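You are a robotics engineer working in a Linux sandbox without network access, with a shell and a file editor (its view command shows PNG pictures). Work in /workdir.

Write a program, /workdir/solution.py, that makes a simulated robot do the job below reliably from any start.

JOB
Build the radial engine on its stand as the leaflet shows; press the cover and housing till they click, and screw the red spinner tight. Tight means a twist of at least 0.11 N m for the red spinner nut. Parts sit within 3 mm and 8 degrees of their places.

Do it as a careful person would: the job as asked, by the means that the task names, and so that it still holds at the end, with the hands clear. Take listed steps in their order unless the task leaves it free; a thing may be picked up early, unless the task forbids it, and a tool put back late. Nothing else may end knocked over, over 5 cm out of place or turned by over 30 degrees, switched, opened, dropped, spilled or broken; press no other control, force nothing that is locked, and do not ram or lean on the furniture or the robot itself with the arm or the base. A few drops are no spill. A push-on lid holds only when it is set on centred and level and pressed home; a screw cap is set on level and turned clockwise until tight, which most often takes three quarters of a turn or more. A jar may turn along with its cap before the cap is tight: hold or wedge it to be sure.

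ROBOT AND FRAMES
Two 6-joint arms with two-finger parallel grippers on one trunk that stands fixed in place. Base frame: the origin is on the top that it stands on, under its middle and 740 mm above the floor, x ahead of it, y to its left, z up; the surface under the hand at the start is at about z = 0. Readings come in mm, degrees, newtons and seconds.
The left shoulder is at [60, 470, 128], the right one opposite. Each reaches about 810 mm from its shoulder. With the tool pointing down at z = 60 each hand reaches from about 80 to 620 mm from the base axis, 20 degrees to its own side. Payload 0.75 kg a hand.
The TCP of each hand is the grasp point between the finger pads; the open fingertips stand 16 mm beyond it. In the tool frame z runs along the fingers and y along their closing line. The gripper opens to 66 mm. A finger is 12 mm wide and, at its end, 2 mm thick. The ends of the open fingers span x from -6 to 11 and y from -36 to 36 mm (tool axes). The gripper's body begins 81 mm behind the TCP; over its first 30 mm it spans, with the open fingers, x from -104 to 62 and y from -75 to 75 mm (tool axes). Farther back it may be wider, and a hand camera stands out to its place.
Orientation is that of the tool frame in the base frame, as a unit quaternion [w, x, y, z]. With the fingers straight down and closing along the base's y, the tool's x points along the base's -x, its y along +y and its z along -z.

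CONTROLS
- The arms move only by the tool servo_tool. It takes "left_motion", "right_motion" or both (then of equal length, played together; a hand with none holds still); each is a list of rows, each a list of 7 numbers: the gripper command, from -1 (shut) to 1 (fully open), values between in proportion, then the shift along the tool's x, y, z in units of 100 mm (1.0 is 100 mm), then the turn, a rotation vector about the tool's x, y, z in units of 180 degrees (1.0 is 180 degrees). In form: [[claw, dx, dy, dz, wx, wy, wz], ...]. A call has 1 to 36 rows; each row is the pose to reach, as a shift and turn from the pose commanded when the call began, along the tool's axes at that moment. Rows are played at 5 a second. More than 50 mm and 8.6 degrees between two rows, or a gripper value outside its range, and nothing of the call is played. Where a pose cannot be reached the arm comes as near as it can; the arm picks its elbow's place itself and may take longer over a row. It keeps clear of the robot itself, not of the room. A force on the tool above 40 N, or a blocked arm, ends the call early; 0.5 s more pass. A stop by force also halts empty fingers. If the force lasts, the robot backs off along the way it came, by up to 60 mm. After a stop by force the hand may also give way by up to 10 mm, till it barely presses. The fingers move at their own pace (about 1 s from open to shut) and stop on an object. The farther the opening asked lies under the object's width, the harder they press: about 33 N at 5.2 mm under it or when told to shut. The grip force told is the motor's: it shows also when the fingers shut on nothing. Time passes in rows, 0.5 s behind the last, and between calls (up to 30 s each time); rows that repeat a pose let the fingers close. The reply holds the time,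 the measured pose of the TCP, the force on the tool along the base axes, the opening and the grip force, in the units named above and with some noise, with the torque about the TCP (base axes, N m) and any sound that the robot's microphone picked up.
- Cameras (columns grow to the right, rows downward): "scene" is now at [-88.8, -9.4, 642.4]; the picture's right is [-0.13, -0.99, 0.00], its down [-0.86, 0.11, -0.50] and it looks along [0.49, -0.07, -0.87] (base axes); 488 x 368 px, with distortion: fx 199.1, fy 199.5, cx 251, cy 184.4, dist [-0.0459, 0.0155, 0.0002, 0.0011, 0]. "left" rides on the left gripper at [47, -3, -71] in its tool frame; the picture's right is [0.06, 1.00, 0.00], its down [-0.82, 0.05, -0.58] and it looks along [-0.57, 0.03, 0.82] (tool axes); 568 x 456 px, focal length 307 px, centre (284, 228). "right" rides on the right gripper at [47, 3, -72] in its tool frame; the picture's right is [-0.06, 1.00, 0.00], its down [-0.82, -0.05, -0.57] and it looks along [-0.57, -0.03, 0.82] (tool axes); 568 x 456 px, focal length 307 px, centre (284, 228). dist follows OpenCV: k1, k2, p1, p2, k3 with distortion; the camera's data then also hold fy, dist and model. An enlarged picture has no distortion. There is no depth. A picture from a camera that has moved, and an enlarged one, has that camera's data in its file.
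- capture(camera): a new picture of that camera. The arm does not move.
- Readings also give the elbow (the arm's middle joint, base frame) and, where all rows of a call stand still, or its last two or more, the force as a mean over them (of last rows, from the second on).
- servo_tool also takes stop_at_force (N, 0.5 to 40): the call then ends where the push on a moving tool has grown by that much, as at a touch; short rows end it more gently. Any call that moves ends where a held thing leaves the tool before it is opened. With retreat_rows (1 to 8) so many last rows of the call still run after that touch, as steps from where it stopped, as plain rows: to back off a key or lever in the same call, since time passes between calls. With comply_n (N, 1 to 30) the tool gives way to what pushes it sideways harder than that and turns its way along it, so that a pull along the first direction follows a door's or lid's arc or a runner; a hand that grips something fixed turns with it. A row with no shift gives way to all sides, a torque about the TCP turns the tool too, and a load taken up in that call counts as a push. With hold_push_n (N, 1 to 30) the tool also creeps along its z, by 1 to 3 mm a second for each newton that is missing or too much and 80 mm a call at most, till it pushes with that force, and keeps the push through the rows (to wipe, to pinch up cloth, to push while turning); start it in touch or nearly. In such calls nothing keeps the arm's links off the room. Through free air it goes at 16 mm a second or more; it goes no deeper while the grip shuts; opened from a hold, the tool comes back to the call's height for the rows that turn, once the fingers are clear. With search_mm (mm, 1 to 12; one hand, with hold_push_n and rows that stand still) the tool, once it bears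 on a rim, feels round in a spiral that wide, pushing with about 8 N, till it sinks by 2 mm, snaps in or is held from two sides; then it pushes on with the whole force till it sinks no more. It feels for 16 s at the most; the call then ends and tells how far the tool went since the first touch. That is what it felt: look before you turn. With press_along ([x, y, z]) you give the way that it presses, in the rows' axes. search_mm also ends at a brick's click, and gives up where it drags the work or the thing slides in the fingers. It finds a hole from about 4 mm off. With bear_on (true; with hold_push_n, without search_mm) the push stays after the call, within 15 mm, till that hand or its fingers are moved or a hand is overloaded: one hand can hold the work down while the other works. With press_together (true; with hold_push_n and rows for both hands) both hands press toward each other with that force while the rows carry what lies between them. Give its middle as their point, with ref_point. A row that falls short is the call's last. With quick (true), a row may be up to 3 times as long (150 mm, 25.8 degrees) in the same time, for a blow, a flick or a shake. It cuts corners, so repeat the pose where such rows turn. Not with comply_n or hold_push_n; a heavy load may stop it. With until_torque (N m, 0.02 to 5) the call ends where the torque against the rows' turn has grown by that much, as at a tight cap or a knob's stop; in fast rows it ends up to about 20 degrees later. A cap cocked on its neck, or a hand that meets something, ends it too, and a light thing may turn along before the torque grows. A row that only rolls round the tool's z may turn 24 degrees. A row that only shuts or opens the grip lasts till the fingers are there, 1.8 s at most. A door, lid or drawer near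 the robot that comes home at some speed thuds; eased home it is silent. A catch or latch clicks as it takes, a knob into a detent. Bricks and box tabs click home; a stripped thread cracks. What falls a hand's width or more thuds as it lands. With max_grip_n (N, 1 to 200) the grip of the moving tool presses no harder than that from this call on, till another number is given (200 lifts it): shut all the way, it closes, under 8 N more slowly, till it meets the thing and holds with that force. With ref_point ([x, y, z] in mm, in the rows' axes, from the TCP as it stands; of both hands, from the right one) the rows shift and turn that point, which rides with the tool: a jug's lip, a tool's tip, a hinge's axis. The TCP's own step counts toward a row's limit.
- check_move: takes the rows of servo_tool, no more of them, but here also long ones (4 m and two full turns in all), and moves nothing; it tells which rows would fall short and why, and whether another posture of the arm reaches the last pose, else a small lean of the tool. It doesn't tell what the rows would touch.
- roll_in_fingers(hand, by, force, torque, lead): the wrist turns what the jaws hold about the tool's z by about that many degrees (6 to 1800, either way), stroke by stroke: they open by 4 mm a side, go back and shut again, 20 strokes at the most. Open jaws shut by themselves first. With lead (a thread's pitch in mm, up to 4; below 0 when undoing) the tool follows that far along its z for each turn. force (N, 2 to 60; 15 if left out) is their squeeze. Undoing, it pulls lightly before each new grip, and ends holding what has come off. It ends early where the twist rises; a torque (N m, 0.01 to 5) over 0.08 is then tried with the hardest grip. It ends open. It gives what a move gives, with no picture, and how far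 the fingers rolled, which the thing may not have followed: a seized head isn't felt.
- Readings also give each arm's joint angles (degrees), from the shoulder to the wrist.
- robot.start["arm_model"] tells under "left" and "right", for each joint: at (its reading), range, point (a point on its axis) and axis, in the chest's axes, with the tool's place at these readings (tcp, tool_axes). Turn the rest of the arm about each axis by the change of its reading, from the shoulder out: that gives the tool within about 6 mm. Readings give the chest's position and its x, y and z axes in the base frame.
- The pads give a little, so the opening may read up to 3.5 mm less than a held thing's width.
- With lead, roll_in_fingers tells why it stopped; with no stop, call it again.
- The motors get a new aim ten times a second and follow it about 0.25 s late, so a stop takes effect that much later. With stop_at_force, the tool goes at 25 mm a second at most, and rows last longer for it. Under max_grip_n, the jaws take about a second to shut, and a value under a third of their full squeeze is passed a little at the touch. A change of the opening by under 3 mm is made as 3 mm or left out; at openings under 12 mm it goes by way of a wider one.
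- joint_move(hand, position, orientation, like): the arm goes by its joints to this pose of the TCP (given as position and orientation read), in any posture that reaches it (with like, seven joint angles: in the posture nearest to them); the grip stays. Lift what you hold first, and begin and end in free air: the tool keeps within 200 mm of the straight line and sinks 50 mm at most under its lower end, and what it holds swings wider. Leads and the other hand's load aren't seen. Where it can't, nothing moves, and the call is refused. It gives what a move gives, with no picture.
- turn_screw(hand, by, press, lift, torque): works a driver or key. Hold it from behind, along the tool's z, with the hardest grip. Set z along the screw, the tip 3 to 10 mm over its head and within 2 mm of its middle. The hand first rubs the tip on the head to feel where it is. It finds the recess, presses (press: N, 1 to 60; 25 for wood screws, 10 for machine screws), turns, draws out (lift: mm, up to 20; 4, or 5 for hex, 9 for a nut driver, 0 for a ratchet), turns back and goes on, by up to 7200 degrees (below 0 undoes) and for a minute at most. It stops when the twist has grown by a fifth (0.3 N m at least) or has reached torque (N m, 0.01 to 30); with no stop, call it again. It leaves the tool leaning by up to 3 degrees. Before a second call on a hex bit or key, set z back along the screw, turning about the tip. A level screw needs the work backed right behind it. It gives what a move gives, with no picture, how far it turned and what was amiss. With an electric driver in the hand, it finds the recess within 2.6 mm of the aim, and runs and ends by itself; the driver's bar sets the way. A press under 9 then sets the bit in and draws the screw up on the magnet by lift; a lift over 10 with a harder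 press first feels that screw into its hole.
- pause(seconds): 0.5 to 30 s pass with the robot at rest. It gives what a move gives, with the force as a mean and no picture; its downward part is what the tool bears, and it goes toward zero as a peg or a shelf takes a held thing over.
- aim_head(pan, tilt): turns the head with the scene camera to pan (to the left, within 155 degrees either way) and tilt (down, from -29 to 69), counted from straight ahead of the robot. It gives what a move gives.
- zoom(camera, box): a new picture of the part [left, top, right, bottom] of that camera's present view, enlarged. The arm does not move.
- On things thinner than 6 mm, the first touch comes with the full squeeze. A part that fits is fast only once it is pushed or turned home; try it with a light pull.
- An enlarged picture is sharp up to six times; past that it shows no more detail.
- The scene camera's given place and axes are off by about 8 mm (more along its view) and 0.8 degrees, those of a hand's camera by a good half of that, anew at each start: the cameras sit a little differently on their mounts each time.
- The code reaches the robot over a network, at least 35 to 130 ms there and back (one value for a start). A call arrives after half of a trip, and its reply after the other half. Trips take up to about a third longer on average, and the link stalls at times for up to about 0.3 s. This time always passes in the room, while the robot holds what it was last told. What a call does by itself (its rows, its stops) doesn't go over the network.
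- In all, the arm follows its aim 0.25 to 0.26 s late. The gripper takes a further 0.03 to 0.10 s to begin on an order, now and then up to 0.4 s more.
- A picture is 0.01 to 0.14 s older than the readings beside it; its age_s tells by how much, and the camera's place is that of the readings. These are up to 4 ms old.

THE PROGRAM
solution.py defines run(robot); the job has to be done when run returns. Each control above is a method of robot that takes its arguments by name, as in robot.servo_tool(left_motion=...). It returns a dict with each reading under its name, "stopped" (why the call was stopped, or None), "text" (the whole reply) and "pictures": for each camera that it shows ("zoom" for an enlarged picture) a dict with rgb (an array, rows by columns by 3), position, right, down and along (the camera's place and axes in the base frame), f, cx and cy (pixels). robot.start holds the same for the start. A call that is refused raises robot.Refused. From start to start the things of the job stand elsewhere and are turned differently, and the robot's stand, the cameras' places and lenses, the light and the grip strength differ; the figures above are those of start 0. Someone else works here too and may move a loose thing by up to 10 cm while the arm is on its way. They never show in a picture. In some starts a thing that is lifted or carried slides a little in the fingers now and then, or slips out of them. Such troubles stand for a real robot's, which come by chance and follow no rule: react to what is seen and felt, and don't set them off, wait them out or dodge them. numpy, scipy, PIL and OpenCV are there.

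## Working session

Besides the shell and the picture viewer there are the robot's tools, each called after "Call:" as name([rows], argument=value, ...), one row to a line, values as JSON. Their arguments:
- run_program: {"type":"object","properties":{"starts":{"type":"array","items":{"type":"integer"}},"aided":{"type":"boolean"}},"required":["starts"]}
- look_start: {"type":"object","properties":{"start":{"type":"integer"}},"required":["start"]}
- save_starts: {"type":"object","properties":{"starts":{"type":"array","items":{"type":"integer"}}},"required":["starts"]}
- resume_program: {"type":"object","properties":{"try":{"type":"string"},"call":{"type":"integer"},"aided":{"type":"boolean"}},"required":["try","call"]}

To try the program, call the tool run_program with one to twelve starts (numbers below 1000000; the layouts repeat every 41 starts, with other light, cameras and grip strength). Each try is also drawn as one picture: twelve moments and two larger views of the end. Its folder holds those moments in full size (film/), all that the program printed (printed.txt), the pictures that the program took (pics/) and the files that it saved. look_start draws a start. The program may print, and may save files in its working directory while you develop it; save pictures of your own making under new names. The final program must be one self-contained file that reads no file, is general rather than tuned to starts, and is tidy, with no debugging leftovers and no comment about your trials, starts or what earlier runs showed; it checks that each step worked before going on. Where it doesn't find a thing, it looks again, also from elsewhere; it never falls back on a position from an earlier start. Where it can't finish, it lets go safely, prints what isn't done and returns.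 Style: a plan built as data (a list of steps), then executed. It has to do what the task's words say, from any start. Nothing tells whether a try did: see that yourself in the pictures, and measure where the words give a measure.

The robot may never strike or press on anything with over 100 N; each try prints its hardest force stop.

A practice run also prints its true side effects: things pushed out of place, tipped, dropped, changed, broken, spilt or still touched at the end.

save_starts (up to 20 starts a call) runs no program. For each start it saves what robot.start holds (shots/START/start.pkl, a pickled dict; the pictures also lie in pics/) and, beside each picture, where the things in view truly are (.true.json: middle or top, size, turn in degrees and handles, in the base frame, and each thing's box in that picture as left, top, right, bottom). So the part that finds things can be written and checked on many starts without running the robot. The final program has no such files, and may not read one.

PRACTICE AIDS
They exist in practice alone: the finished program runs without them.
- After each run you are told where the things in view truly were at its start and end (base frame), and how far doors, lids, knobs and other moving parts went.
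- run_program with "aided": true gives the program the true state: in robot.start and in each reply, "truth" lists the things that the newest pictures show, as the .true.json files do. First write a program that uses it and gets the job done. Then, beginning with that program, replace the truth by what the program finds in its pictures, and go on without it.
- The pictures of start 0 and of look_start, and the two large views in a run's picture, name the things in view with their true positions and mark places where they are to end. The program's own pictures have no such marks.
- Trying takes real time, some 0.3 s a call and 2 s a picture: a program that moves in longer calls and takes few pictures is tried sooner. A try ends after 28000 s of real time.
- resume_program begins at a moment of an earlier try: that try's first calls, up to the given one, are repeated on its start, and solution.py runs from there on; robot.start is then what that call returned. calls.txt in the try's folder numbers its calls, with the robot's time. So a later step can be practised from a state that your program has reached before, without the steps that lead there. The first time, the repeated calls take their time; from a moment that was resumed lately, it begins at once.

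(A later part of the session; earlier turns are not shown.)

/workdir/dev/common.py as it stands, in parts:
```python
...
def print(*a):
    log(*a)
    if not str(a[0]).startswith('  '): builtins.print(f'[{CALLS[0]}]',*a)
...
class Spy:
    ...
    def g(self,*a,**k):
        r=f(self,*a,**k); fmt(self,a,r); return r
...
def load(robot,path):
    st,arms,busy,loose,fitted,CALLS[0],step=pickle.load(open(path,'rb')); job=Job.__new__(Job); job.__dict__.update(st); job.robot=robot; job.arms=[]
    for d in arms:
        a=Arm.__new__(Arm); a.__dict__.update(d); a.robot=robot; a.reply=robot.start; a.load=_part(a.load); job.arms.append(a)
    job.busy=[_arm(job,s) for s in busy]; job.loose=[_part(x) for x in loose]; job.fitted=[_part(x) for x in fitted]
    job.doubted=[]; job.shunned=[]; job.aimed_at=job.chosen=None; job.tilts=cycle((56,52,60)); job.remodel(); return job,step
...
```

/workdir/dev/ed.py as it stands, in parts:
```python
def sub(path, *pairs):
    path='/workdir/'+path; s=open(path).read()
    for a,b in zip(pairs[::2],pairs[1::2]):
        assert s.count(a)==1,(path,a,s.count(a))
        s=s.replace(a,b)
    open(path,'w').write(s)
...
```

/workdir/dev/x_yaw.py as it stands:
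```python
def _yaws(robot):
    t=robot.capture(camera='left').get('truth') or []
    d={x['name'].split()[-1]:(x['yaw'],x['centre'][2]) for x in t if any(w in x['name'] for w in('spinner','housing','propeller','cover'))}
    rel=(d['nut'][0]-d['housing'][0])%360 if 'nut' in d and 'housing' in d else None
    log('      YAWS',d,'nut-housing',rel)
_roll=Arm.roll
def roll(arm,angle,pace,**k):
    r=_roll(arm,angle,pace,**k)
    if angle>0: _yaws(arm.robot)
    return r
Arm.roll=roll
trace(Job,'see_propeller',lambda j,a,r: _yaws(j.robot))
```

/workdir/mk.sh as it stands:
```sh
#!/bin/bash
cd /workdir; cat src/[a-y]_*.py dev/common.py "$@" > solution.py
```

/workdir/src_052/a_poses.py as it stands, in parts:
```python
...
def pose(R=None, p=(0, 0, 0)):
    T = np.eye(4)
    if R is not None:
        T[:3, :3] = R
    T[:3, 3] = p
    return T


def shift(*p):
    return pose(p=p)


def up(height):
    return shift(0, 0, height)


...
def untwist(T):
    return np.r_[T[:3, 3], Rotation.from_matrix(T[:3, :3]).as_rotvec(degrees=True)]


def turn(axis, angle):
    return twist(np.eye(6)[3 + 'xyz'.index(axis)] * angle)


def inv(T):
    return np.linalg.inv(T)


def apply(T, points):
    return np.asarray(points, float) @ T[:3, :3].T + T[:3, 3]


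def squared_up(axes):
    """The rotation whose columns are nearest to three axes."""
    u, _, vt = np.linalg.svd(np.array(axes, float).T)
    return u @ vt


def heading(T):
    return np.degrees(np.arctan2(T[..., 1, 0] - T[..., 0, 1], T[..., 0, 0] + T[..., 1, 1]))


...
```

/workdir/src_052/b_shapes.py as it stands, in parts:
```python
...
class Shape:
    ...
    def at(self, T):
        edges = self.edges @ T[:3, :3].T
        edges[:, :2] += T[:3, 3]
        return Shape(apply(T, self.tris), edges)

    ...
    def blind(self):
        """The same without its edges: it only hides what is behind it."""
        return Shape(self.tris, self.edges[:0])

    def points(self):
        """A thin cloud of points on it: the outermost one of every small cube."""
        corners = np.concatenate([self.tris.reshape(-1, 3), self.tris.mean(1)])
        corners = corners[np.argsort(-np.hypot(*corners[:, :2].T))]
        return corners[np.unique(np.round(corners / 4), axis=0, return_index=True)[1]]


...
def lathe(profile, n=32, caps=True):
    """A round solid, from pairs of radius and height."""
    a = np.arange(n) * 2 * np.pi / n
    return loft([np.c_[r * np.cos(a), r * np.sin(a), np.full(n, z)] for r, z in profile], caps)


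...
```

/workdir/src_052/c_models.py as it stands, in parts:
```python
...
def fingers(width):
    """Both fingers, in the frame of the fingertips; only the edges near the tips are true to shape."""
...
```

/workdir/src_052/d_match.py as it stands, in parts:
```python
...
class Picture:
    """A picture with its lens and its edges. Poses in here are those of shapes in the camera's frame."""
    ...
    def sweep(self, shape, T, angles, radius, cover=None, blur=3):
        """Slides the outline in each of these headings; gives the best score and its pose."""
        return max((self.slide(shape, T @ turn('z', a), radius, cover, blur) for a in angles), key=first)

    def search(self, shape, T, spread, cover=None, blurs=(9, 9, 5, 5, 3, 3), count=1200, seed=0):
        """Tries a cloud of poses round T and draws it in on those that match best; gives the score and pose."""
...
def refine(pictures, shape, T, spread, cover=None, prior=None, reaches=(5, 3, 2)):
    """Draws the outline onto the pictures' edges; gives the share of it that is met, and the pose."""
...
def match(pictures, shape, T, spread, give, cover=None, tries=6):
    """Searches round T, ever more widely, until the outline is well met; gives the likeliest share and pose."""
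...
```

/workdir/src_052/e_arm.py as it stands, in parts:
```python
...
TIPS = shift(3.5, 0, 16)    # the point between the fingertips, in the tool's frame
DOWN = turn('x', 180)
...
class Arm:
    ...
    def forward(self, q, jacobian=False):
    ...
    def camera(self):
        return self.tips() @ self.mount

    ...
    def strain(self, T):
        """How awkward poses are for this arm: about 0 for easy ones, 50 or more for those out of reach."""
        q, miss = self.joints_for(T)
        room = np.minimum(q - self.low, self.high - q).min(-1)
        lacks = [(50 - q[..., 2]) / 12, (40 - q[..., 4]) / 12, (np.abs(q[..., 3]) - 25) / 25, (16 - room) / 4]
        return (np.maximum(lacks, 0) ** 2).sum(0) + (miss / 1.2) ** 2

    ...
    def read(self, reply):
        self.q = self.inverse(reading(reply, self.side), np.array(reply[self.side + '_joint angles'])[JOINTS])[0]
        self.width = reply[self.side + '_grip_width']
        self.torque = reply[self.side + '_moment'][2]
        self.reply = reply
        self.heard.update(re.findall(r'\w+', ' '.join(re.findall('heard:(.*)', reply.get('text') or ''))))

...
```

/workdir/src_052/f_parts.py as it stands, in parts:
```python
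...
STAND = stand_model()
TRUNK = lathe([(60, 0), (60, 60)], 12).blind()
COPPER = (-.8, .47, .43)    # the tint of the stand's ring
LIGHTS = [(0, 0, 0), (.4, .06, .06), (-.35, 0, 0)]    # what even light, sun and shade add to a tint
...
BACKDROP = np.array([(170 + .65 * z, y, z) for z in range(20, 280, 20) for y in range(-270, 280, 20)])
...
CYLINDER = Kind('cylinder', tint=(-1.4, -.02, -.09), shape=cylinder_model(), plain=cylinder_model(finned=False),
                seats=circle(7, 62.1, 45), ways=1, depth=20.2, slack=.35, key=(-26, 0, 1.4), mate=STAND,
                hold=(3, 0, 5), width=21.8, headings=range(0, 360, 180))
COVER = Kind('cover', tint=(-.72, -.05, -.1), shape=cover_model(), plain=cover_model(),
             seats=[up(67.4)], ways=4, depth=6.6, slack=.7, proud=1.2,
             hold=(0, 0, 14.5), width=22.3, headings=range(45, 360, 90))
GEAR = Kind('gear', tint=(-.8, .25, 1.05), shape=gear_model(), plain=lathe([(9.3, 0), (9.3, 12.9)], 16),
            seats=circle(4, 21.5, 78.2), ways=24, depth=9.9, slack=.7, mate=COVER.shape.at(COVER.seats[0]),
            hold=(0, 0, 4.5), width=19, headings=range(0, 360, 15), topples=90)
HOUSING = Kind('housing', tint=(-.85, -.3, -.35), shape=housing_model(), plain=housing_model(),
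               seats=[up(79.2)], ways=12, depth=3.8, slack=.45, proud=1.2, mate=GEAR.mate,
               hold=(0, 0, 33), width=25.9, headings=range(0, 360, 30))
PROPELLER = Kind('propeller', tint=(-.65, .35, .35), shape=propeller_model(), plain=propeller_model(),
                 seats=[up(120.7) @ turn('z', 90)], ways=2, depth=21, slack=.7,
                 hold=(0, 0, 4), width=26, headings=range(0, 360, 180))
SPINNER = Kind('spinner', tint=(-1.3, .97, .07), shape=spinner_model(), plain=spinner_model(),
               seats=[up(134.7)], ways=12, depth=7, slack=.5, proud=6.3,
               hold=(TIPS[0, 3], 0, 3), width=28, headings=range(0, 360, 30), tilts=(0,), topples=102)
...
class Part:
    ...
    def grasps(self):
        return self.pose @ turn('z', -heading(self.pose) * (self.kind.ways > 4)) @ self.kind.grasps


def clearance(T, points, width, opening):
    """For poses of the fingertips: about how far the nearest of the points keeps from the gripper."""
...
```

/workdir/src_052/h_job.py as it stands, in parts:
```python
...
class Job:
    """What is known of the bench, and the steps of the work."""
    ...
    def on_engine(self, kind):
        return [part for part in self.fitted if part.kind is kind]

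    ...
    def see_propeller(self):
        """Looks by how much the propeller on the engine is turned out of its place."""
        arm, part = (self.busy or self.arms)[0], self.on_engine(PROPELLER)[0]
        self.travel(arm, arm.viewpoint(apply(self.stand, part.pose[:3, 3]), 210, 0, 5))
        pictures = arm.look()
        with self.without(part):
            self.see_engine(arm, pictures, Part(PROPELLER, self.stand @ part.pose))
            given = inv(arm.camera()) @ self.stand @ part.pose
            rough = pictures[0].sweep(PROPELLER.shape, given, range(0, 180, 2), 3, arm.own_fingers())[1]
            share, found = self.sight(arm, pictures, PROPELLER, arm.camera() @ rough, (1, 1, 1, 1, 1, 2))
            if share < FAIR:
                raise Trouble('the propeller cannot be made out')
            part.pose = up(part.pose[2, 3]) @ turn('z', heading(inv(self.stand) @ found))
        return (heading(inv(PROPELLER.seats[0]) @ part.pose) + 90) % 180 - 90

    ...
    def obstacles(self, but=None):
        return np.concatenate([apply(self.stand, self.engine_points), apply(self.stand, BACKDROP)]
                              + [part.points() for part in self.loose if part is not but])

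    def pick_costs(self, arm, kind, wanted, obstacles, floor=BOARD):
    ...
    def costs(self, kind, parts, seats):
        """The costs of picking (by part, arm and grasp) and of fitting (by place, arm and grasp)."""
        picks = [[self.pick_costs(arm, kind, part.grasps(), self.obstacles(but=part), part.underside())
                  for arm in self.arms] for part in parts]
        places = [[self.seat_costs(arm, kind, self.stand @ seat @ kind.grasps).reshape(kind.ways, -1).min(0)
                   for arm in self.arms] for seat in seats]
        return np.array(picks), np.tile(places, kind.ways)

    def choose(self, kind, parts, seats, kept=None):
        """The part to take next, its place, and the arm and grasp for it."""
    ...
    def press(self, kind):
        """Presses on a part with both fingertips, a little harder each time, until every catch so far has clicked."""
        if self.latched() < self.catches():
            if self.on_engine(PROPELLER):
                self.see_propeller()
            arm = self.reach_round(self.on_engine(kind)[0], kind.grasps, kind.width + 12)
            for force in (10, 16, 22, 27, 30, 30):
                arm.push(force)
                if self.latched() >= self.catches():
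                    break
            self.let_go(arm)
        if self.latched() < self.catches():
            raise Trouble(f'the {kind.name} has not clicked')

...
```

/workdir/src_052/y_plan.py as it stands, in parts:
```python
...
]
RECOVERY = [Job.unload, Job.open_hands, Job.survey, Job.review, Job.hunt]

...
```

View /workdir/m.png

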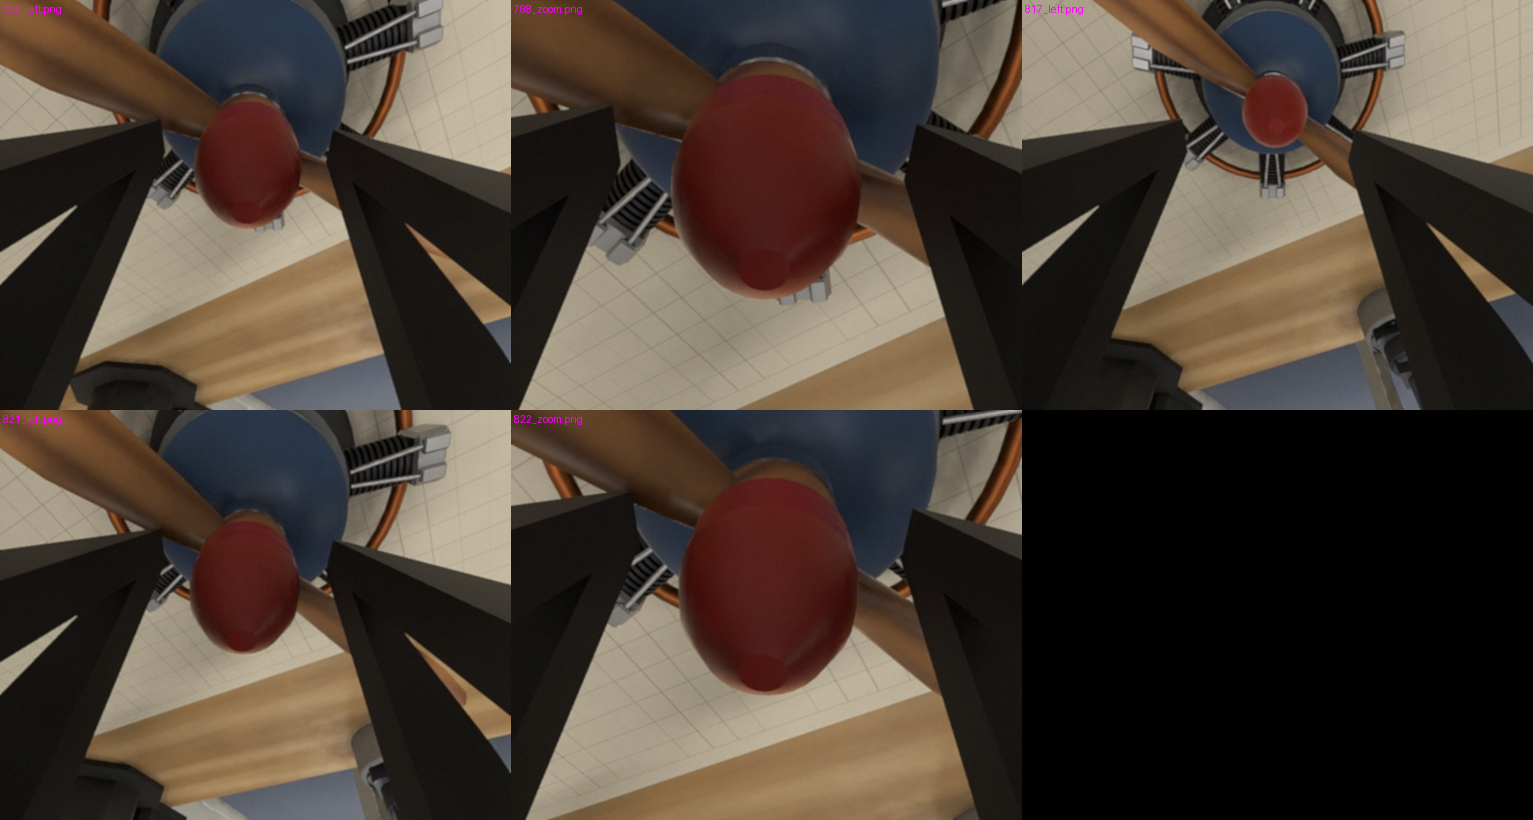

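```bash
cd /workdir && export OMP_NUM_THREADS=1; cat runs/053_start33/pics/821_left.json; echo; cat > dev/p33.py <<'E'
import glob,pickle,sys,os,re,json,builtins
src=''.join(open(f).read() for f in sorted(glob.glob('src/[a-y]_*.py')))
exec(src)
from PIL import Image
np.set_printoptions(precision=2,suppress=True)
def pic(n):
    d=json.load(open(f'runs/053_start33/pics/{n}.json')); d['rgb']=np.array(Image.open(f'runs/053_start33/pics/{n}.png').convert('RGB')); return Picture(d)
base=STAND+sum(CYLINDER.plain.at(s) for s in CYLINDER.seats)+COVER.plain.at(COVER.seats[0])+HOUSING.plain.at(HOUSING.seats[0])
spin=SPINNER.shape.at(SPINNER.seats[0]).blind()
tr=[t for t in json.load(open(glob.glob('shots/33/pics/*scene*.true.json')[0]))] if glob.glob('shots/33/pics/*') else None
p=pic('817_left')
mount=inv(TIPS)@pose(squared_up([[.06,1,0],[-.82,.05,-.58],[-.57,.03,.82]]),[47,-3,-71])
f=fingers(48); seen=p.search(f,inv(mount),(6,4,6,.4,.4,.4),blurs=(13,13,9,9,5,5,3,3))[1]; cover=f.at(refine([p],f,seen,(6,6,6,.4,.4,.4),prior=inv(mount))[1])
best=[]
for x in (350,375,400):
  for y in (-20,10,40):
    r=p.sweep(base+spin,inv(p.camera)@shift(x,y,0),range(-27,28,3),70,cover,5); best.append(r)
sh,T=match([p],base+spin,max(best,key=first)[1],(3,3,6,3,3,4),(20,20,20,9,9,9),cover); S=p.camera@T; print(sh,untwist(S))
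sc,P=p.sweep(PROPELLER.shape,T@PROPELLER.seats[0],range(0,180,2),3,cover); h=heading(inv(T)@P); print('prop',sc,h)
for names in (('821_left','822_zoom'),('844_left','845_zoom'),('867_left','868_zoom'),('890_left','891_zoom')):
    ps=[pic(n) for n in names]
    for hh in (90,h):
        e=base+spin+PROPELLER.shape.at(up(120.7)@turn('z',hh)).blind()
        sh,T=match(ps,e,inv(ps[0].camera)@S,(2,2,2,.7,.7,1),(5,5,3,.5,.5,3),cover); print(names[0],round(hh),round(sh,2),untwist(inv(S)@ps[0].camera@T))
E
python3 dev/p33.py
```

```text
{"position": [414.4, -11.9, 217.2], "right": [-0.4306, -0.9004, -0.0618], "down": [-0.7594, 0.3245, 0.564], "along": [-0.4878, 0.2898, -0.8235], "f": 307.4, "cx": 284.0, "cy": 228.0, "age_s": 0.029}
0.660763076922823 [395.06  17.03  10.29   2.02  -2.51   1.77]
prop 0.4484557010340348 -152.0
821_left 90 0.37 [-1.88 -2.1  -0.47  0.44 -0.28 -0.15]
821_left -152 0.72 [-1.48 -2.61 -0.94  0.13 -0.48 -0.44]
844_left 90 0.37 [-1.6  -2.4  -1.22  0.16 -0.38 -0.45]
844_left -152 0.69 [-1.52 -2.4  -1.23  0.18 -0.41 -0.49]
867_left 90 0.38 [-1.41 -2.53 -1.1   0.09 -0.47 -0.39]
867_left -152 0.67 [-1.3  -2.43 -1.14  0.15 -0.54 -0.39]
890_left 90 0.4 [-1.72 -2.87 -1.41  0.   -0.48 -0.42]
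890_left -152 0.68 [-1.57 -2.56 -1.15  0.18 -0.53 -0.43]
```

```bash
cd /workdir && export OMP_NUM_THREADS=1; python3 - <<'E'
exec(open('/workdir/dev/ed.py').read())
sub('src/c_models.py',"""COPPER = (-.8""","""TURRET = lathe([(89, -23), (86, 0), (72, 29)], 48).points()    # how near a shoulder the robot lets its hand come
COPPER = (-.8""")
sub('src/h_job.py',"""        return np.concatenate([apply(self.stand, self.engine_points), apply(self.stand, BACKDROP)]
""","""        return np.concatenate([apply(self.stand, self.engine_points), apply(self.stand, BACKDROP)]
                              + [TURRET + arm.points[1] for arm in self.arms]
""",
'''        """Looks by how much the propeller on the engine is turned out of its place."""
''','''        """Looks by how much the propeller is turned out of its place, if it is on the engine."""
        if not self.on_engine(PROPELLER):
            return 0
''',
"""            if self.on_engine(PROPELLER):
                self.see_propeller()
""","""            self.see_propeller()
""")
sub('src/y_plan.py',"Job.survey, Job.review,","Job.survey, Job.see_propeller, Job.review,")
E
cat > dev/turret.py <<'E'
import glob,pickle,sys,os,re
src=''.join(open(f).read() for f in sorted(glob.glob('src/[a-y]_*.py')))+open('dev/common.py').read()
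import builtins
exec(src)
P=builtins.print
class R: start={}
fs=sorted(glob.glob('runs/049_start291/s_*.pkl'),key=lambda f:int(re.findall(r's_(\d+)',f)[0]))
job,step=load(R,fs[4]); P(step); job.loose=[]
arm=job.arms[0]
# the model's boundary
for z in (60,30,5):
    P(z,[ (h,next((r for r in range(260,90,-2) if clearance(shift(60+r,475,z)@turn('z',h)@DOWN,TURRET+arm.points[1],28,40)<0),None)) for h in range(0,360,30)])
for kind in (SPINNER,CYLINDER,GEAR):
  for r in (130,145,160,180,200,230):
    out=[]
    for yaw in ((0,30,60,90,120,150) if kind is CYLINDER else (0,)):
        part=Part(kind,shift(60+r,456,5)@turn('z',yaw)); job.loose=[part]
        try:
            _,_,w=job.choose(kind,[part],kind.seats); g=part.grasps()[w[1]]
            c=job.costs(kind,[part],kind.seats)[0][0][w]
            out.append(f'h{heading(g@DOWN)%360:.0f} body{apply(g,[0,0,-97])[0]-60:.0f} c{c:.0f}')
        except Trouble as e: out.append(str(e))
    P(kind.name,r,' | '.join(out))
E
python3 dev/turret.py
```

```text
fit cylinder 2Traceback (most recent call last):
  File "<stdin>", line 2, in <module>
  File "<string>", line 4, in sub
AssertionError: ('/workdir/src/c_models.py', 'COPPER = (-.8', 0)
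Traceback (most recent call last):
  File "/workdir/dev/turret.py", line 12, in <module>
    P(z,[ (h,next((r for r in range(260,90,-2) if clearance(shift(60+r,475,z)@turn('z',h)@DOWN,TURRET+arm.points[1],28,40)<0),None)) for h in range(0,360,30)])
             ~~~~^^^^^^^^^^^^^^^^^^^^^^^^^^^^^^^^^^^^^^^^^^^^^^^^^^^^^^^^^^^^^^^^^^^^^^^^^^^^^^^^^^^^^^^^^^^^^^^^^^^^^^^^^^^^^^^^^^
  File "/workdir/dev/turret.py", line 12, in <genexpr>
    P(z,[ (h,next((r for r in range(260,90,-2) if clearance(shift(60+r,475,z)@turn('z',h)@DOWN,TURRET+arm.points[1],28,40)<0),None)) for h in range(0,360,30)])
                                                                                               ^^^^^^
NameError: name 'TURRET' is not defined
```

```bash
cd /workdir && export OMP_NUM_THREADS=1; python3 - <<'E'
exec(open('/workdir/dev/ed.py').read())
sub('src/f_parts.py',"""COPPER = (-.8""","""TURRET = lathe([(89, -23), (86, 0), (72, 29)], 48).points()    # how near a shoulder the robot lets its hand come
COPPER = (-.8""")
sub('src/h_job.py',"""        return np.concatenate([apply(self.stand, self.engine_points), apply(self.stand, BACKDROP)]
""","""        return np.concatenate([apply(self.stand, self.engine_points), apply(self.stand, BACKDROP)]
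                              + [TURRET + arm.points[1] for arm in self.arms]
""",
'''        """Looks by how much the propeller on the engine is turned out of its place."""
''','''        """Looks by how much the propeller is turned out of its place, if it is on the engine."""
        if not self.on_engine(PROPELLER):
            return 0
''',
"""            if self.on_engine(PROPELLER):
                self.see_propeller()
""","""            self.see_propeller()
""")
sub('src/y_plan.py',"Job.survey, Job.review,","Job.survey, Job.see_propeller, Job.review,")
E
python3 dev/turret.py
```

```text
fit cylinder 2
60 [(0, 178), (30, 198), (60, 172), (90, 152), (120, 164), (150, 154), (180, 148), (210, 154), (240, 166), (270, 152), (300, 168), (330, 198)]
30 [(0, 192), (30, 212), (60, 188), (90, 160), (120, 176), (150, 168), (180, 156), (210, 164), (240, 176), (270, 160), (300, 184), (330, 212)]
5 [(0, 196), (30, 216), (60, 192), (90, 164), (120, 180), (150, 170), (180, 156), (210, 168), (240, 180), (270, 164), (300, 186), (330, 216)]
spinner 130 h150 body127 c87
spinner 145 h30 body148 c87
spinner 160 h180 body156 c13
spinner 180 h90 body180 c0
spinner 200 h60 body202 c0
spinner 230 h30 body233 c0
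cylinder 130 h180 body170 c1 | h210 body164 c4 | h240 body120 c88 | h270 body130 c87 | h120 body150 c83 | h150 body164 c7
cylinder 145 h180 body172 c1 | h210 body179 c1 | h240 body165 c39 | h270 body145 c87 | h120 body165 c15 | h150 body168 c1
cylinder 160 h180 body174 c0 | h210 body183 c1 | h240 body180 c3 | h270 body160 c27 | h120 body180 c1 | h150 body183 c1
cylinder 180 h180 body177 c0 | h210 body192 c0 | h240 body187 c0 | h270 body180 c0 | h120 body193 c1 | h150 body203 c1
cylinder 200 h180 body197 c0 | h210 body197 c0 | h240 body198 c0 | h270 body200 c0 | h300 body210 c0 | h330 body217 c0
cylinder 230 h180 body227 c0 | h210 body227 c0 | h240 body228 c0 | h270 body230 c0 | h300 body232 c0 | h330 body233 c0
gear 130 h165 body171 c1
gear 145 h150 body171 c1
gear 160 h150 body175 c0
gear 180 h75 body180 c0
gear 200 h60 body200 c0
gear 230 h30 body230 c0
```

```bash
cd /workdir && export OMP_NUM_THREADS=1; cat > dev/turret_fit.py <<'E'
import glob,re,collections
exec(open('src/a_poses.py').read()); TIPS=shift(3.5,0,16); DOWN=turn('x',180)
L=open('runs/054_start34/log.txt').read().splitlines(); D=[]
for l in L:
    m=re.search(r'CHECK (\d+) (\d+) (\d+) (\[.*?\]) (.*)',l)
    if m:
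        h,r,z=map(int,m.groups()[:3]); D.append((h,r,z,'short by' in m[5]))
D=np.array(D); T=np.array([shift(60+r,475,z)@turn('z',h)@DOWN@inv(TIPS) for h,r,z,_ in D]); s=(inv(T)@[60,470,128,1])[:,:3]; y=1-2*D[:,3]
def gap(p): return np.linalg.norm(np.abs(s+[p[0],0,p[2]])-[0,p[1],0],axis=1)-p[3]
p=least_squares(lambda p: np.maximum(3-y*gap(p),0),[10,25,105,140]).x; print(p)
for p in (p,np.round(p)):
    g=gap(p); print('worst refused',np.sort(g[y<0])[-6:].round(1),'worst allowed',np.sort(g[y>0])[:6].round(1))
E
python3 dev/turret_fit.py
```

```text
[  1.30567731  18.81837763 126.28984295 146.25838219]
worst refused [0.9 1.3 1.7 2.2 2.3 2.6] worst allowed [-3.8 -3.7 -3.4 -0.4  0.4  0.5]
worst refused [0.7 1.1 1.6 2.2 2.4 3.1] worst allowed [-3.8 -3.7 -3.4 -0.5  0.2  0.4]
```

```bash
cd /workdir && export OMP_NUM_THREADS=1; python3 - <<'E'
exec(open('/workdir/dev/ed.py').read())
sub('src/f_parts.py',"""TURRET = lathe([(89, -23), (86, 0), (72, 29)], 48).points()    # how near a shoulder the robot lets its hand come
""","")
sub('src/h_job.py',"""                              + [TURRET + arm.points[1] for arm in self.arms]
""","")
sub('src/e_arm.py',"""        lacks = [(50 - q[..., 2]) / 12, (40 - q[..., 4]) / 12, (np.abs(q[..., 3]) - 25) / 25, (16 - room) / 4]
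""","""        shoulder = (inv(self.forward(q) @ up(-126)) @ np.r_[self.points[1], 1])[..., :3]
        gap = np.linalg.norm(np.abs(shoulder) - [0, 19, 0], axis=-1) - 147    # between it and the gripper's body
        lacks = [(50 - q[..., 2]) / 12, (40 - q[..., 4]) / 12, (np.abs(q[..., 3]) - 25) / 25, (16 - room) / 4,
                 (14 - gap) / 4]
""")
sub('dev/turret.py',"clearance(shift(60+r,475,z)@turn('z',h)@DOWN,TURRET+arm.points[1],28,40)<0","arm.strain(shift(60+r,475,z)@turn('z',h)@DOWN)>12")
E
python3 dev/turret.py; diff -r src src_052
```

```text
fit cylinder 2
60 [(0, 260), (30, 154), (60, 160), (90, 162), (120, 156), (150, 148), (180, 138), (210, 146), (240, 156), (270, 160), (300, 160), (330, 154)]
30 [(0, 260), (30, 166), (60, 174), (90, 174), (120, 170), (150, 162), (180, 152), (210, 160), (240, 168), (270, 174), (300, 174), (330, 168)]
5 [(0, 260), (30, 172), (60, 178), (90, 180), (120, 176), (150, 166), (180, 156), (210, 164), (240, 174), (270, 180), (300, 178), (330, 172)]
spinner 130 no hand gets at the spinner
spinner 145 h180 body142 c72
spinner 160 h180 body156 c16
spinner 180 h180 body176 c0
spinner 200 h30 body203 c0
spinner 230 h30 body233 c0
cylinder 130 h180 body157 c1 | h210 body164 c1 | h240 body150 c27 | no hand gets at the cylinder | h120 body150 c19 | h150 body164 c1
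cylinder 145 h180 body172 c1 | h210 body168 c1 | h240 body165 c3 | h270 body145 c99 | h120 body165 c2 | h150 body168 c1
cylinder 160 h180 body174 c0 | h210 body172 c1 | h240 body173 c2 | h90 body160 c35 | h300 body176 c1 | h330 body177 c0
cylinder 180 h180 body177 c0 | h210 body192 c0 | h240 body187 c0 | h270 body180 c2 | h300 body190 c0 | h330 body197 c0
cylinder 200 h180 body197 c0 | h210 body197 c0 | h240 body198 c0 | h270 body200 c0 | h300 body202 c0 | h330 body203 c0
cylinder 230 h180 body227 c0 | h210 body227 c0 | h240 body228 c0 | h270 body230 c0 | h300 body232 c0 | h330 body233 c0
gear 130 h180 body160 c1
gear 145 h180 body162 c1
gear 160 h150 body175 c0
gear 180 h150 body180 c0
gear 200 h30 body200 c0
gear 230 h30 body230 c0
diff -r src/e_arm.py src_052/e_arm.py
101,104c101
<         shoulder = (inv(self.forward(q) @ up(-126)) @ np.r_[self.points[1], 1])[..., :3]
<         gap = np.linalg.norm(np.abs(shoulder) - [0, 19, 0], axis=-1) - 147    # between it and the gripper's body
<         lacks = [(50 - q[..., 2]) / 12, (40 - q[..., 4]) / 12, (np.abs(q[..., 3]) - 25) / 25, (16 - room) / 4,
<                  (14 - gap) / 4]
---
>         lacks = [(50 - q[..., 2]) / 12, (40 - q[..., 4]) / 12, (np.abs(q[..., 3]) - 25) / 25, (16 - room) / 4]
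diff -r src/h_job.py src_052/h_job.py
228,230c228
<         """Looks by how much the propeller is turned out of its place, if it is on the engine."""
<         if not self.on_engine(PROPELLER):
<             return 0
---
>         """Looks by how much the propeller on the engine is turned out of its place."""
506c504,505
<             self.see_propeller()
---
>             if self.on_engine(PROPELLER):
>                 self.see_propeller()
diff -r src/y_plan.py src_052/y_plan.py
20c20
< RECOVERY = [Job.unload, Job.open_hands, Job.survey, Job.see_propeller, Job.review, Job.hunt]
---
> RECOVERY = [Job.unload, Job.open_hands, Job.survey, Job.review, Job.hunt]
```

```bash
cd /workdir && ./mk.sh dev/x_yaw.py && python3 -m py_compile solution.py
```

```text
(no output)
```

Call:
run_program(starts=[35,33,339,298,76,74], aided=true)

```text
start 35: the program ran to its end; ended at 1093 s after 840 calls; force stops 0; side effects: none; picture: runs/055_start35/film.png
truly, at the start (base frame, mm): finned cylinder middle [500.0, 346.0, 18.0], turned 176.0 degrees; finned cylinder middle [386.0, 445.0, 18.0], turned -161.0 degrees; finned cylinder middle [476.0, 208.0, 18.0], turned 41.0 degrees; finned cylinder middle [384.0, 291.0, 18.0], turned -115.0 degrees; finned cylinder middle [506.0, 451.0, 17.0], turned -116.0 degrees; finned cylinder middle [362.0, 155.0, 18.0], turned 99.0 degrees; finned cylinder middle [274.0, 295.0, 18.0], turned 10.0 degrees; planet gear middle [351.0, -204.0, 12.0], turned 55.0 degrees; planet gear middle [452.0, -395.0, 12.0], turned -42.0 degrees; planet gear middle [348.0, -381.0, 12.0], turned 116.0 degrees; planet gear middle [343.0, -292.0, 12.0], turned 87.0 degrees; wooden propeller middle [176.0, -128.0, 7.0], turned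 -83.0 degrees; crankcase cover middle [440.0, -166.0, 18.0], turned -160.0 degrees; blue gear housing middle [499.0, -289.0, 37.0], turned -82.0 degrees; red spinner nut middle [219.0, 456.0, 18.0], turned -91.0 degrees; engine stand middle [372.0, 15.0, 40.0], turned -90.0 degrees
truly, at the end (base frame, mm): finned cylinder middle [320.0, -2.0, 58.0], turned -160.0 degrees; finned cylinder middle [326.0, 51.0, 58.0], turned 148.0 degrees; finned cylinder middle [412.0, -34.0, 58.0], turned -57.0 degrees; finned cylinder middle [440.0, 12.0, 58.0], turned -6.0 degrees; finned cylinder middle [358.0, -40.0, 58.0], turned -109.0 degrees; finned cylinder middle [422.0, 62.0, 58.0], turned 44.0 degrees; finned cylinder middle [371.0, 80.0, 58.0], turned 97.0 degrees; wooden propeller middle [379.0, 19.0, 127.0], turned 85.0 degrees; crankcase cover middle [378.0, 18.0, 80.0], turned -98.0 degrees; blue gear housing middle [378.0, 18.0, 110.0], turned -71.0 degrees; red spinner nut middle [378.0, 18.0, 150.0], turned -102.0 degrees; grass pack middle [241.0, -655.0, 12.0], turned -91.0 degrees; putty pack middle [309.0, -655.0, 14.0], turned -90.0 degrees; red tray middle [300.0, 665.0, 14.0], turned -90.0 degrees; pigment set middle [171.0, -668.0, 17.0], turned -92.0 degrees; address label middle [330.0, -810.0, 75.0], turned -90.0 degrees
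[378] Trouble: the gear is not in the fingers.
[378] failed: fit gear 1
[803] The spinner took 0.30 N m.
[840] The engine is built.
[840] end t 1093.2 real 1712

start 33: the program ran to its end; ended at 1056 s after 801 calls; force stops 0; side effects: none; picture: runs/055_start33/film.png
truly, at the start (base frame, mm): finned cylinder middle [431.0, 323.0, 18.0], turned -129.0 degrees; finned cylinder middle [315.0, 227.0, 18.0], turned 104.0 degrees; finned cylinder middle [480.0, 161.0, 18.0], turned 65.0 degrees; finned cylinder middle [372.0, 405.0, 18.0], turned -123.0 degrees; finned cylinder middle [513.0, 414.0, 17.0], turned 144.0 degrees; finned cylinder middle [338.0, -113.0, 18.0], turned -157.0 degrees; finned cylinder middle [207.0, 285.0, 18.0], turned -147.0 degrees; planet gear middle [480.0, 100.0, 12.0], turned -93.0 degrees; planet gear middle [516.0, -281.0, 12.0], turned 49.0 degrees; planet gear middle [406.0, -389.0, 12.0], turned -64.0 degrees; planet gear middle [326.0, -272.0, 12.0], turned -27.0 degrees; wooden propeller middle [243.0, -32.0, 12.0], turned -94.0 degrees; crankcase cover middle [450.0, -162.0, 18.0], turned 82.0 degrees; blue gear housing middle [526.0, -377.0, 36.0], turned -45.0 degrees; red spinner nut middle [235.0, 146.0, 21.0], turned 175.0 degrees; engine stand middle [372.0, 15.0, 40.0], turned -90.0 degrees
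truly, at the end (base frame, mm): finned cylinder middle [411.0, -33.0, 58.0], turned -52.0 degrees; finned cylinder middle [316.0, -12.0, 58.0], turned -154.0 degrees; finned cylinder middle [411.0, 64.0, 58.0], turned 51.0 degrees; finned cylinder middle [316.0, 42.0, 58.0], turned 154.0 degrees; finned cylinder middle [434.0, 15.0, 58.0], turned -1.0 degrees; finned cylinder middle [358.0, -45.0, 58.0], turned -103.0 degrees; finned cylinder middle [358.0, 76.0, 58.0], turned 102.0 degrees; wooden propeller middle [372.0, 16.0, 127.0], turned -87.0 degrees; crankcase cover middle [372.0, 15.0, 80.0], turned 88.0 degrees; blue gear housing middle [372.0, 15.0, 110.0], turned -69.0 degrees; red spinner nut middle [372.0, 15.0, 150.0], turned -17.0 degrees; putty pack middle [309.0, -655.0, 14.0], turned -90.0 degrees; grass pack middle [241.0, -655.0, 12.0], turned -91.0 degrees; red tray middle [300.0, 665.0, 14.0], turned -90.0 degrees; pigment set middle [171.0, -668.0, 17.0], turned -92.0 degrees; label feeder middle [356.0, -810.0, 38.0], turned -90.0 degrees
[682] Trouble: the stand cannot be made out.
[682] failed: screw the spinner tight
[766] The spinner took 0.30 N m.
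[801] The engine is built.
[801] end t 1055.7 real 1678

start 339: the program ran to its end; ended at 1053 s after 880 calls; force stops 0; side effects: none; picture: runs/055_start339/film.png
truly, at the start (base frame, mm): finned cylinder middle [517.0, 438.0, 17.0], turned -90.0 degrees; finned cylinder middle [312.0, 269.0, 18.0], turned 54.0 degrees; finned cylinder middle [327.0, 189.0, 18.0], turned -107.0 degrees; finned cylinder middle [462.0, 297.0, 18.0], turned -39.0 degrees; finned cylinder middle [454.0, 423.0, 18.0], turned 111.0 degrees; finned cylinder middle [395.0, 199.0, 18.0], turned -169.0 degrees; finned cylinder middle [236.0, 237.0, 18.0], turned 135.0 degrees; planet gear middle [326.0, -160.0, 12.0], turned -45.0 degrees; planet gear middle [519.0, -341.0, 12.0], turned 62.0 degrees; planet gear middle [339.0, -404.0, 12.0], turned 43.0 degrees; planet gear middle [532.0, -301.0, 7.0], turned -71.0 degrees; wooden propeller middle [180.0, -21.0, 10.0], turned -67.0 degrees; crankcase cover middle [439.0, -210.0, 18.0], turned 23.0 degrees; blue gear housing middle [429.0, -422.0, 36.0], turned -9.0 degrees; red spinner nut middle [236.0, 457.0, 18.0], turned -75.0 degrees; engine stand middle [372.0, 15.0, 40.0], turned -90.0 degrees
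truly, at the end (base frame, mm): finned cylinder middle [317.0, 44.0, 58.0], turned 154.0 degrees; finned cylinder middle [411.0, 65.0, 58.0], turned 51.0 degrees; finned cylinder middle [316.0, -10.0, 58.0], turned -155.0 degrees; finned cylinder middle [359.0, 77.0, 58.0], turned 102.0 degrees; finned cylinder middle [411.0, -32.0, 58.0], turned -52.0 degrees; finned cylinder middle [434.0, 16.0, 58.0], turned -1.0 degrees; finned cylinder middle [358.0, -44.0, 58.0], turned -103.0 degrees; wooden propeller middle [372.0, 16.0, 127.0], turned -91.0 degrees; crankcase cover middle [372.0, 16.0, 80.0], turned 87.0 degrees; blue gear housing middle [372.0, 16.0, 110.0], turned 158.0 degrees; red spinner nut middle [372.0, 16.0, 150.0], turned 18.0 degrees; putty pack middle [309.0, -655.0, 14.0], turned -90.0 degrees; grass pack middle [241.0, -655.0, 12.0], turned -91.0 degrees; red tray middle [300.0, 665.0, 14.0], turned -90.0 degrees; pigment set middle [171.0, -668.0, 17.0], turned -92.0 degrees; address label middle [330.0, -810.0, 75.0], turned -90.0 degrees
[190] Trouble: the cylinder is not where it was.
[190] failed: fit cylinder 5
[544] Trouble: the right arm stopped on its way.
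[544] failed: set the housing on
[674] Trouble: it found no way there; nothing moved.
[674] failed: start the spinner on its thread
[845] The spinner took 0.16 N m.
[880] The engine is built.
[880] end t 1052.8 real 1672

start 298: the program ran to its end; ended at 992 s after 818 calls; force stops 0; side effects: none; picture: runs/055_start298/film.png
truly, at the start (base frame, mm): finned cylinder middle [517.0, 438.0, 17.0], turned -90.0 degrees; finned cylinder middle [312.0, 269.0, 18.0], turned 54.0 degrees; finned cylinder middle [327.0, 189.0, 18.0], turned -107.0 degrees; finned cylinder middle [462.0, 297.0, 18.0], turned -39.0 degrees; finned cylinder middle [454.0, 423.0, 18.0], turned 111.0 degrees; finned cylinder middle [395.0, 199.0, 18.0], turned -169.0 degrees; finned cylinder middle [236.0, 237.0, 18.0], turned 135.0 degrees; planet gear middle [326.0, -160.0, 12.0], turned -46.0 degrees; planet gear middle [519.0, -341.0, 12.0], turned 62.0 degrees; planet gear middle [339.0, -404.0, 12.0], turned 43.0 degrees; planet gear middle [532.0, -301.0, 7.0], turned -71.0 degrees; wooden propeller middle [180.0, -21.0, 10.0], turned -67.0 degrees; crankcase cover middle [439.0, -210.0, 18.0], turned 22.0 degrees; blue gear housing middle [429.0, -422.0, 36.0], turned -9.0 degrees; red spinner nut middle [236.0, 457.0, 18.0], turned -75.0 degrees; engine stand middle [372.0, 15.0, 40.0], turned -90.0 degrees
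truly, at the end (base frame, mm): finned cylinder middle [315.0, 42.0, 58.0], turned 154.0 degrees; finned cylinder middle [410.0, 64.0, 58.0], turned 51.0 degrees; finned cylinder middle [315.0, -11.0, 58.0], turned -155.0 degrees; finned cylinder middle [357.0, 76.0, 58.0], turned 103.0 degrees; finned cylinder middle [410.0, -33.0, 58.0], turned -52.0 degrees; finned cylinder middle [433.0, 15.0, 58.0], turned -1.0 degrees; finned cylinder middle [357.0, -45.0, 58.0], turned -103.0 degrees; wooden propeller middle [371.0, 15.0, 127.0], turned -91.0 degrees; crankcase cover middle [371.0, 15.0, 80.0], turned 88.0 degrees; blue gear housing middle [371.0, 15.0, 110.0], turned -35.0 degrees; red spinner nut middle [371.0, 15.0, 150.0], turned 11.0 degrees; grass pack middle [241.0, -655.0, 12.0], turned -91.0 degrees; putty pack middle [309.0, -655.0, 14.0], turned -90.0 degrees; red tray middle [300.0, 665.0, 14.0], turned -90.0 degrees; pigment set middle [171.0, -668.0, 17.0], turned -92.0 degrees; address label middle [330.0, -810.0, 75.0], turned -90.0 degrees
[230] Trouble: the cylinder is not where it was.
[230] failed: fit cylinder 6
[616] Trouble: it found no way there; nothing moved.
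[616] failed: start the spinner on its thread
[785] The spinner took 0.16 N m.
[818] The engine is built.
[818] end t 992.1 real 1606

start 76: the program ran to its end; ended at 979 s after 824 calls; force stops 0; side effects: none; picture: runs/055_start76/film.png
truly, at the start (base frame, mm): finned cylinder middle [500.0, 346.0, 18.0], turned 176.0 degrees; finned cylinder middle [386.0, 445.0, 18.0], turned -161.0 degrees; finned cylinder middle [476.0, 208.0, 18.0], turned 41.0 degrees; finned cylinder middle [384.0, 291.0, 18.0], turned -115.0 degrees; finned cylinder middle [506.0, 451.0, 17.0], turned -116.0 degrees; finned cylinder middle [362.0, 155.0, 18.0], turned 99.0 degrees; finned cylinder middle [274.0, 295.0, 18.0], turned 10.0 degrees; planet gear middle [351.0, -204.0, 12.0], turned 55.0 degrees; planet gear middle [452.0, -395.0, 12.0], turned -42.0 degrees; planet gear middle [348.0, -381.0, 12.0], turned 116.0 degrees; planet gear middle [343.0, -292.0, 12.0], turned 87.0 degrees; wooden propeller middle [176.0, -128.0, 7.0], turned -83.0 degrees; crankcase cover middle [440.0, -166.0, 18.0], turned -160.0 degrees; blue gear housing middle [499.0, -289.0, 37.0], turned -82.0 degrees; red spinner nut middle [219.0, 456.0, 18.0], turned -91.0 degrees; engine stand middle [372.0, 15.0, 40.0], turned -90.0 degrees
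truly, at the end (base frame, mm): finned cylinder middle [316.0, -11.0, 58.0], turned -155.0 degrees; finned cylinder middle [316.0, 42.0, 58.0], turned 154.0 degrees; finned cylinder middle [410.0, -33.0, 58.0], turned -51.0 degrees; finned cylinder middle [434.0, 15.0, 58.0], turned -1.0 degrees; finned cylinder middle [357.0, -45.0, 58.0], turned -103.0 degrees; finned cylinder middle [410.0, 64.0, 58.0], turned 51.0 degrees; finned cylinder middle [358.0, 76.0, 58.0], turned 103.0 degrees; wooden propeller middle [372.0, 15.0, 127.0], turned 88.0 degrees; crankcase cover middle [371.0, 15.0, 80.0], turned -2.0 degrees; blue gear housing middle [371.0, 15.0, 110.0], turned -75.0 degrees; red spinner nut middle [371.0, 15.0, 150.0], turned 36.0 degrees; putty pack middle [309.0, -655.0, 14.0], turned -90.0 degrees; grass pack middle [241.0, -655.0, 12.0], turned -91.0 degrees; red tray middle [300.0, 665.0, 14.0], turned -90.0 degrees; pigment set middle [171.0, -668.0, 17.0], turned -92.0 degrees; address label middle [330.0, -810.0, 75.0], turned -90.0 degrees
[615] Trouble: the spinner is not where it was.
[615] failed: start the spinner on its thread
[789] The spinner took 0.23 N m.
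[824] The engine is built.
[824] end t 978.6 real 1615

start 74: the program ran to its end; ended at 1042 s after 833 calls; force stops 0; side effects: none; picture: runs/055_start74/film.png
truly, at the start (base frame, mm): finned cylinder middle [431.0, 323.0, 18.0], turned -129.0 degrees; finned cylinder middle [315.0, 227.0, 18.0], turned 104.0 degrees; finned cylinder middle [480.0, 161.0, 18.0], turned 65.0 degrees; finned cylinder middle [372.0, 405.0, 18.0], turned -123.0 degrees; finned cylinder middle [513.0, 414.0, 17.0], turned 144.0 degrees; finned cylinder middle [338.0, -113.0, 18.0], turned -157.0 degrees; finned cylinder middle [207.0, 285.0, 18.0], turned -147.0 degrees; planet gear middle [480.0, 100.0, 12.0], turned -93.0 degrees; planet gear middle [516.0, -281.0, 12.0], turned 49.0 degrees; planet gear middle [406.0, -389.0, 12.0], turned -64.0 degrees; planet gear middle [326.0, -272.0, 12.0], turned -27.0 degrees; wooden propeller middle [243.0, -32.0, 12.0], turned -94.0 degrees; crankcase cover middle [450.0, -162.0, 18.0], turned 82.0 degrees; blue gear housing middle [526.0, -377.0, 36.0], turned -45.0 degrees; red spinner nut middle [235.0, 146.0, 21.0], turned 175.0 degrees; engine stand middle [372.0, 15.0, 40.0], turned -90.0 degrees
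truly, at the end (base frame, mm): finned cylinder middle [434.0, 14.0, 58.0], turned 0.0 degrees; finned cylinder middle [359.0, 76.0, 58.0], turned 101.0 degrees; finned cylinder middle [317.0, 42.0, 58.0], turned 154.0 degrees; finned cylinder middle [410.0, -34.0, 58.0], turned -52.0 degrees; finned cylinder middle [316.0, -12.0, 58.0], turned -155.0 degrees; finned cylinder middle [358.0, -46.0, 58.0], turned -103.0 degrees; finned cylinder middle [411.0, 63.0, 58.0], turned 51.0 degrees; wooden propeller middle [372.0, 15.0, 127.0], turned 88.0 degrees; crankcase cover middle [372.0, 15.0, 80.0], turned 177.0 degrees; blue gear housing middle [372.0, 15.0, 110.0], turned -52.0 degrees; red spinner nut middle [372.0, 15.0, 150.0], turned -33.0 degrees; grass pack middle [241.0, -655.0, 12.0], turned -91.0 degrees; putty pack middle [309.0, -655.0, 14.0], turned -90.0 degrees; pigment set middle [171.0, -668.0, 17.0], turned -92.0 degrees; red tray middle [300.0, 665.0, 14.0], turned -90.0 degrees; address label middle [330.0, -810.0, 75.0], turned -90.0 degrees
[800] The spinner took 0.16 N m.
[833] The engine is built.
[833] end t 1041.9 real 1673
```

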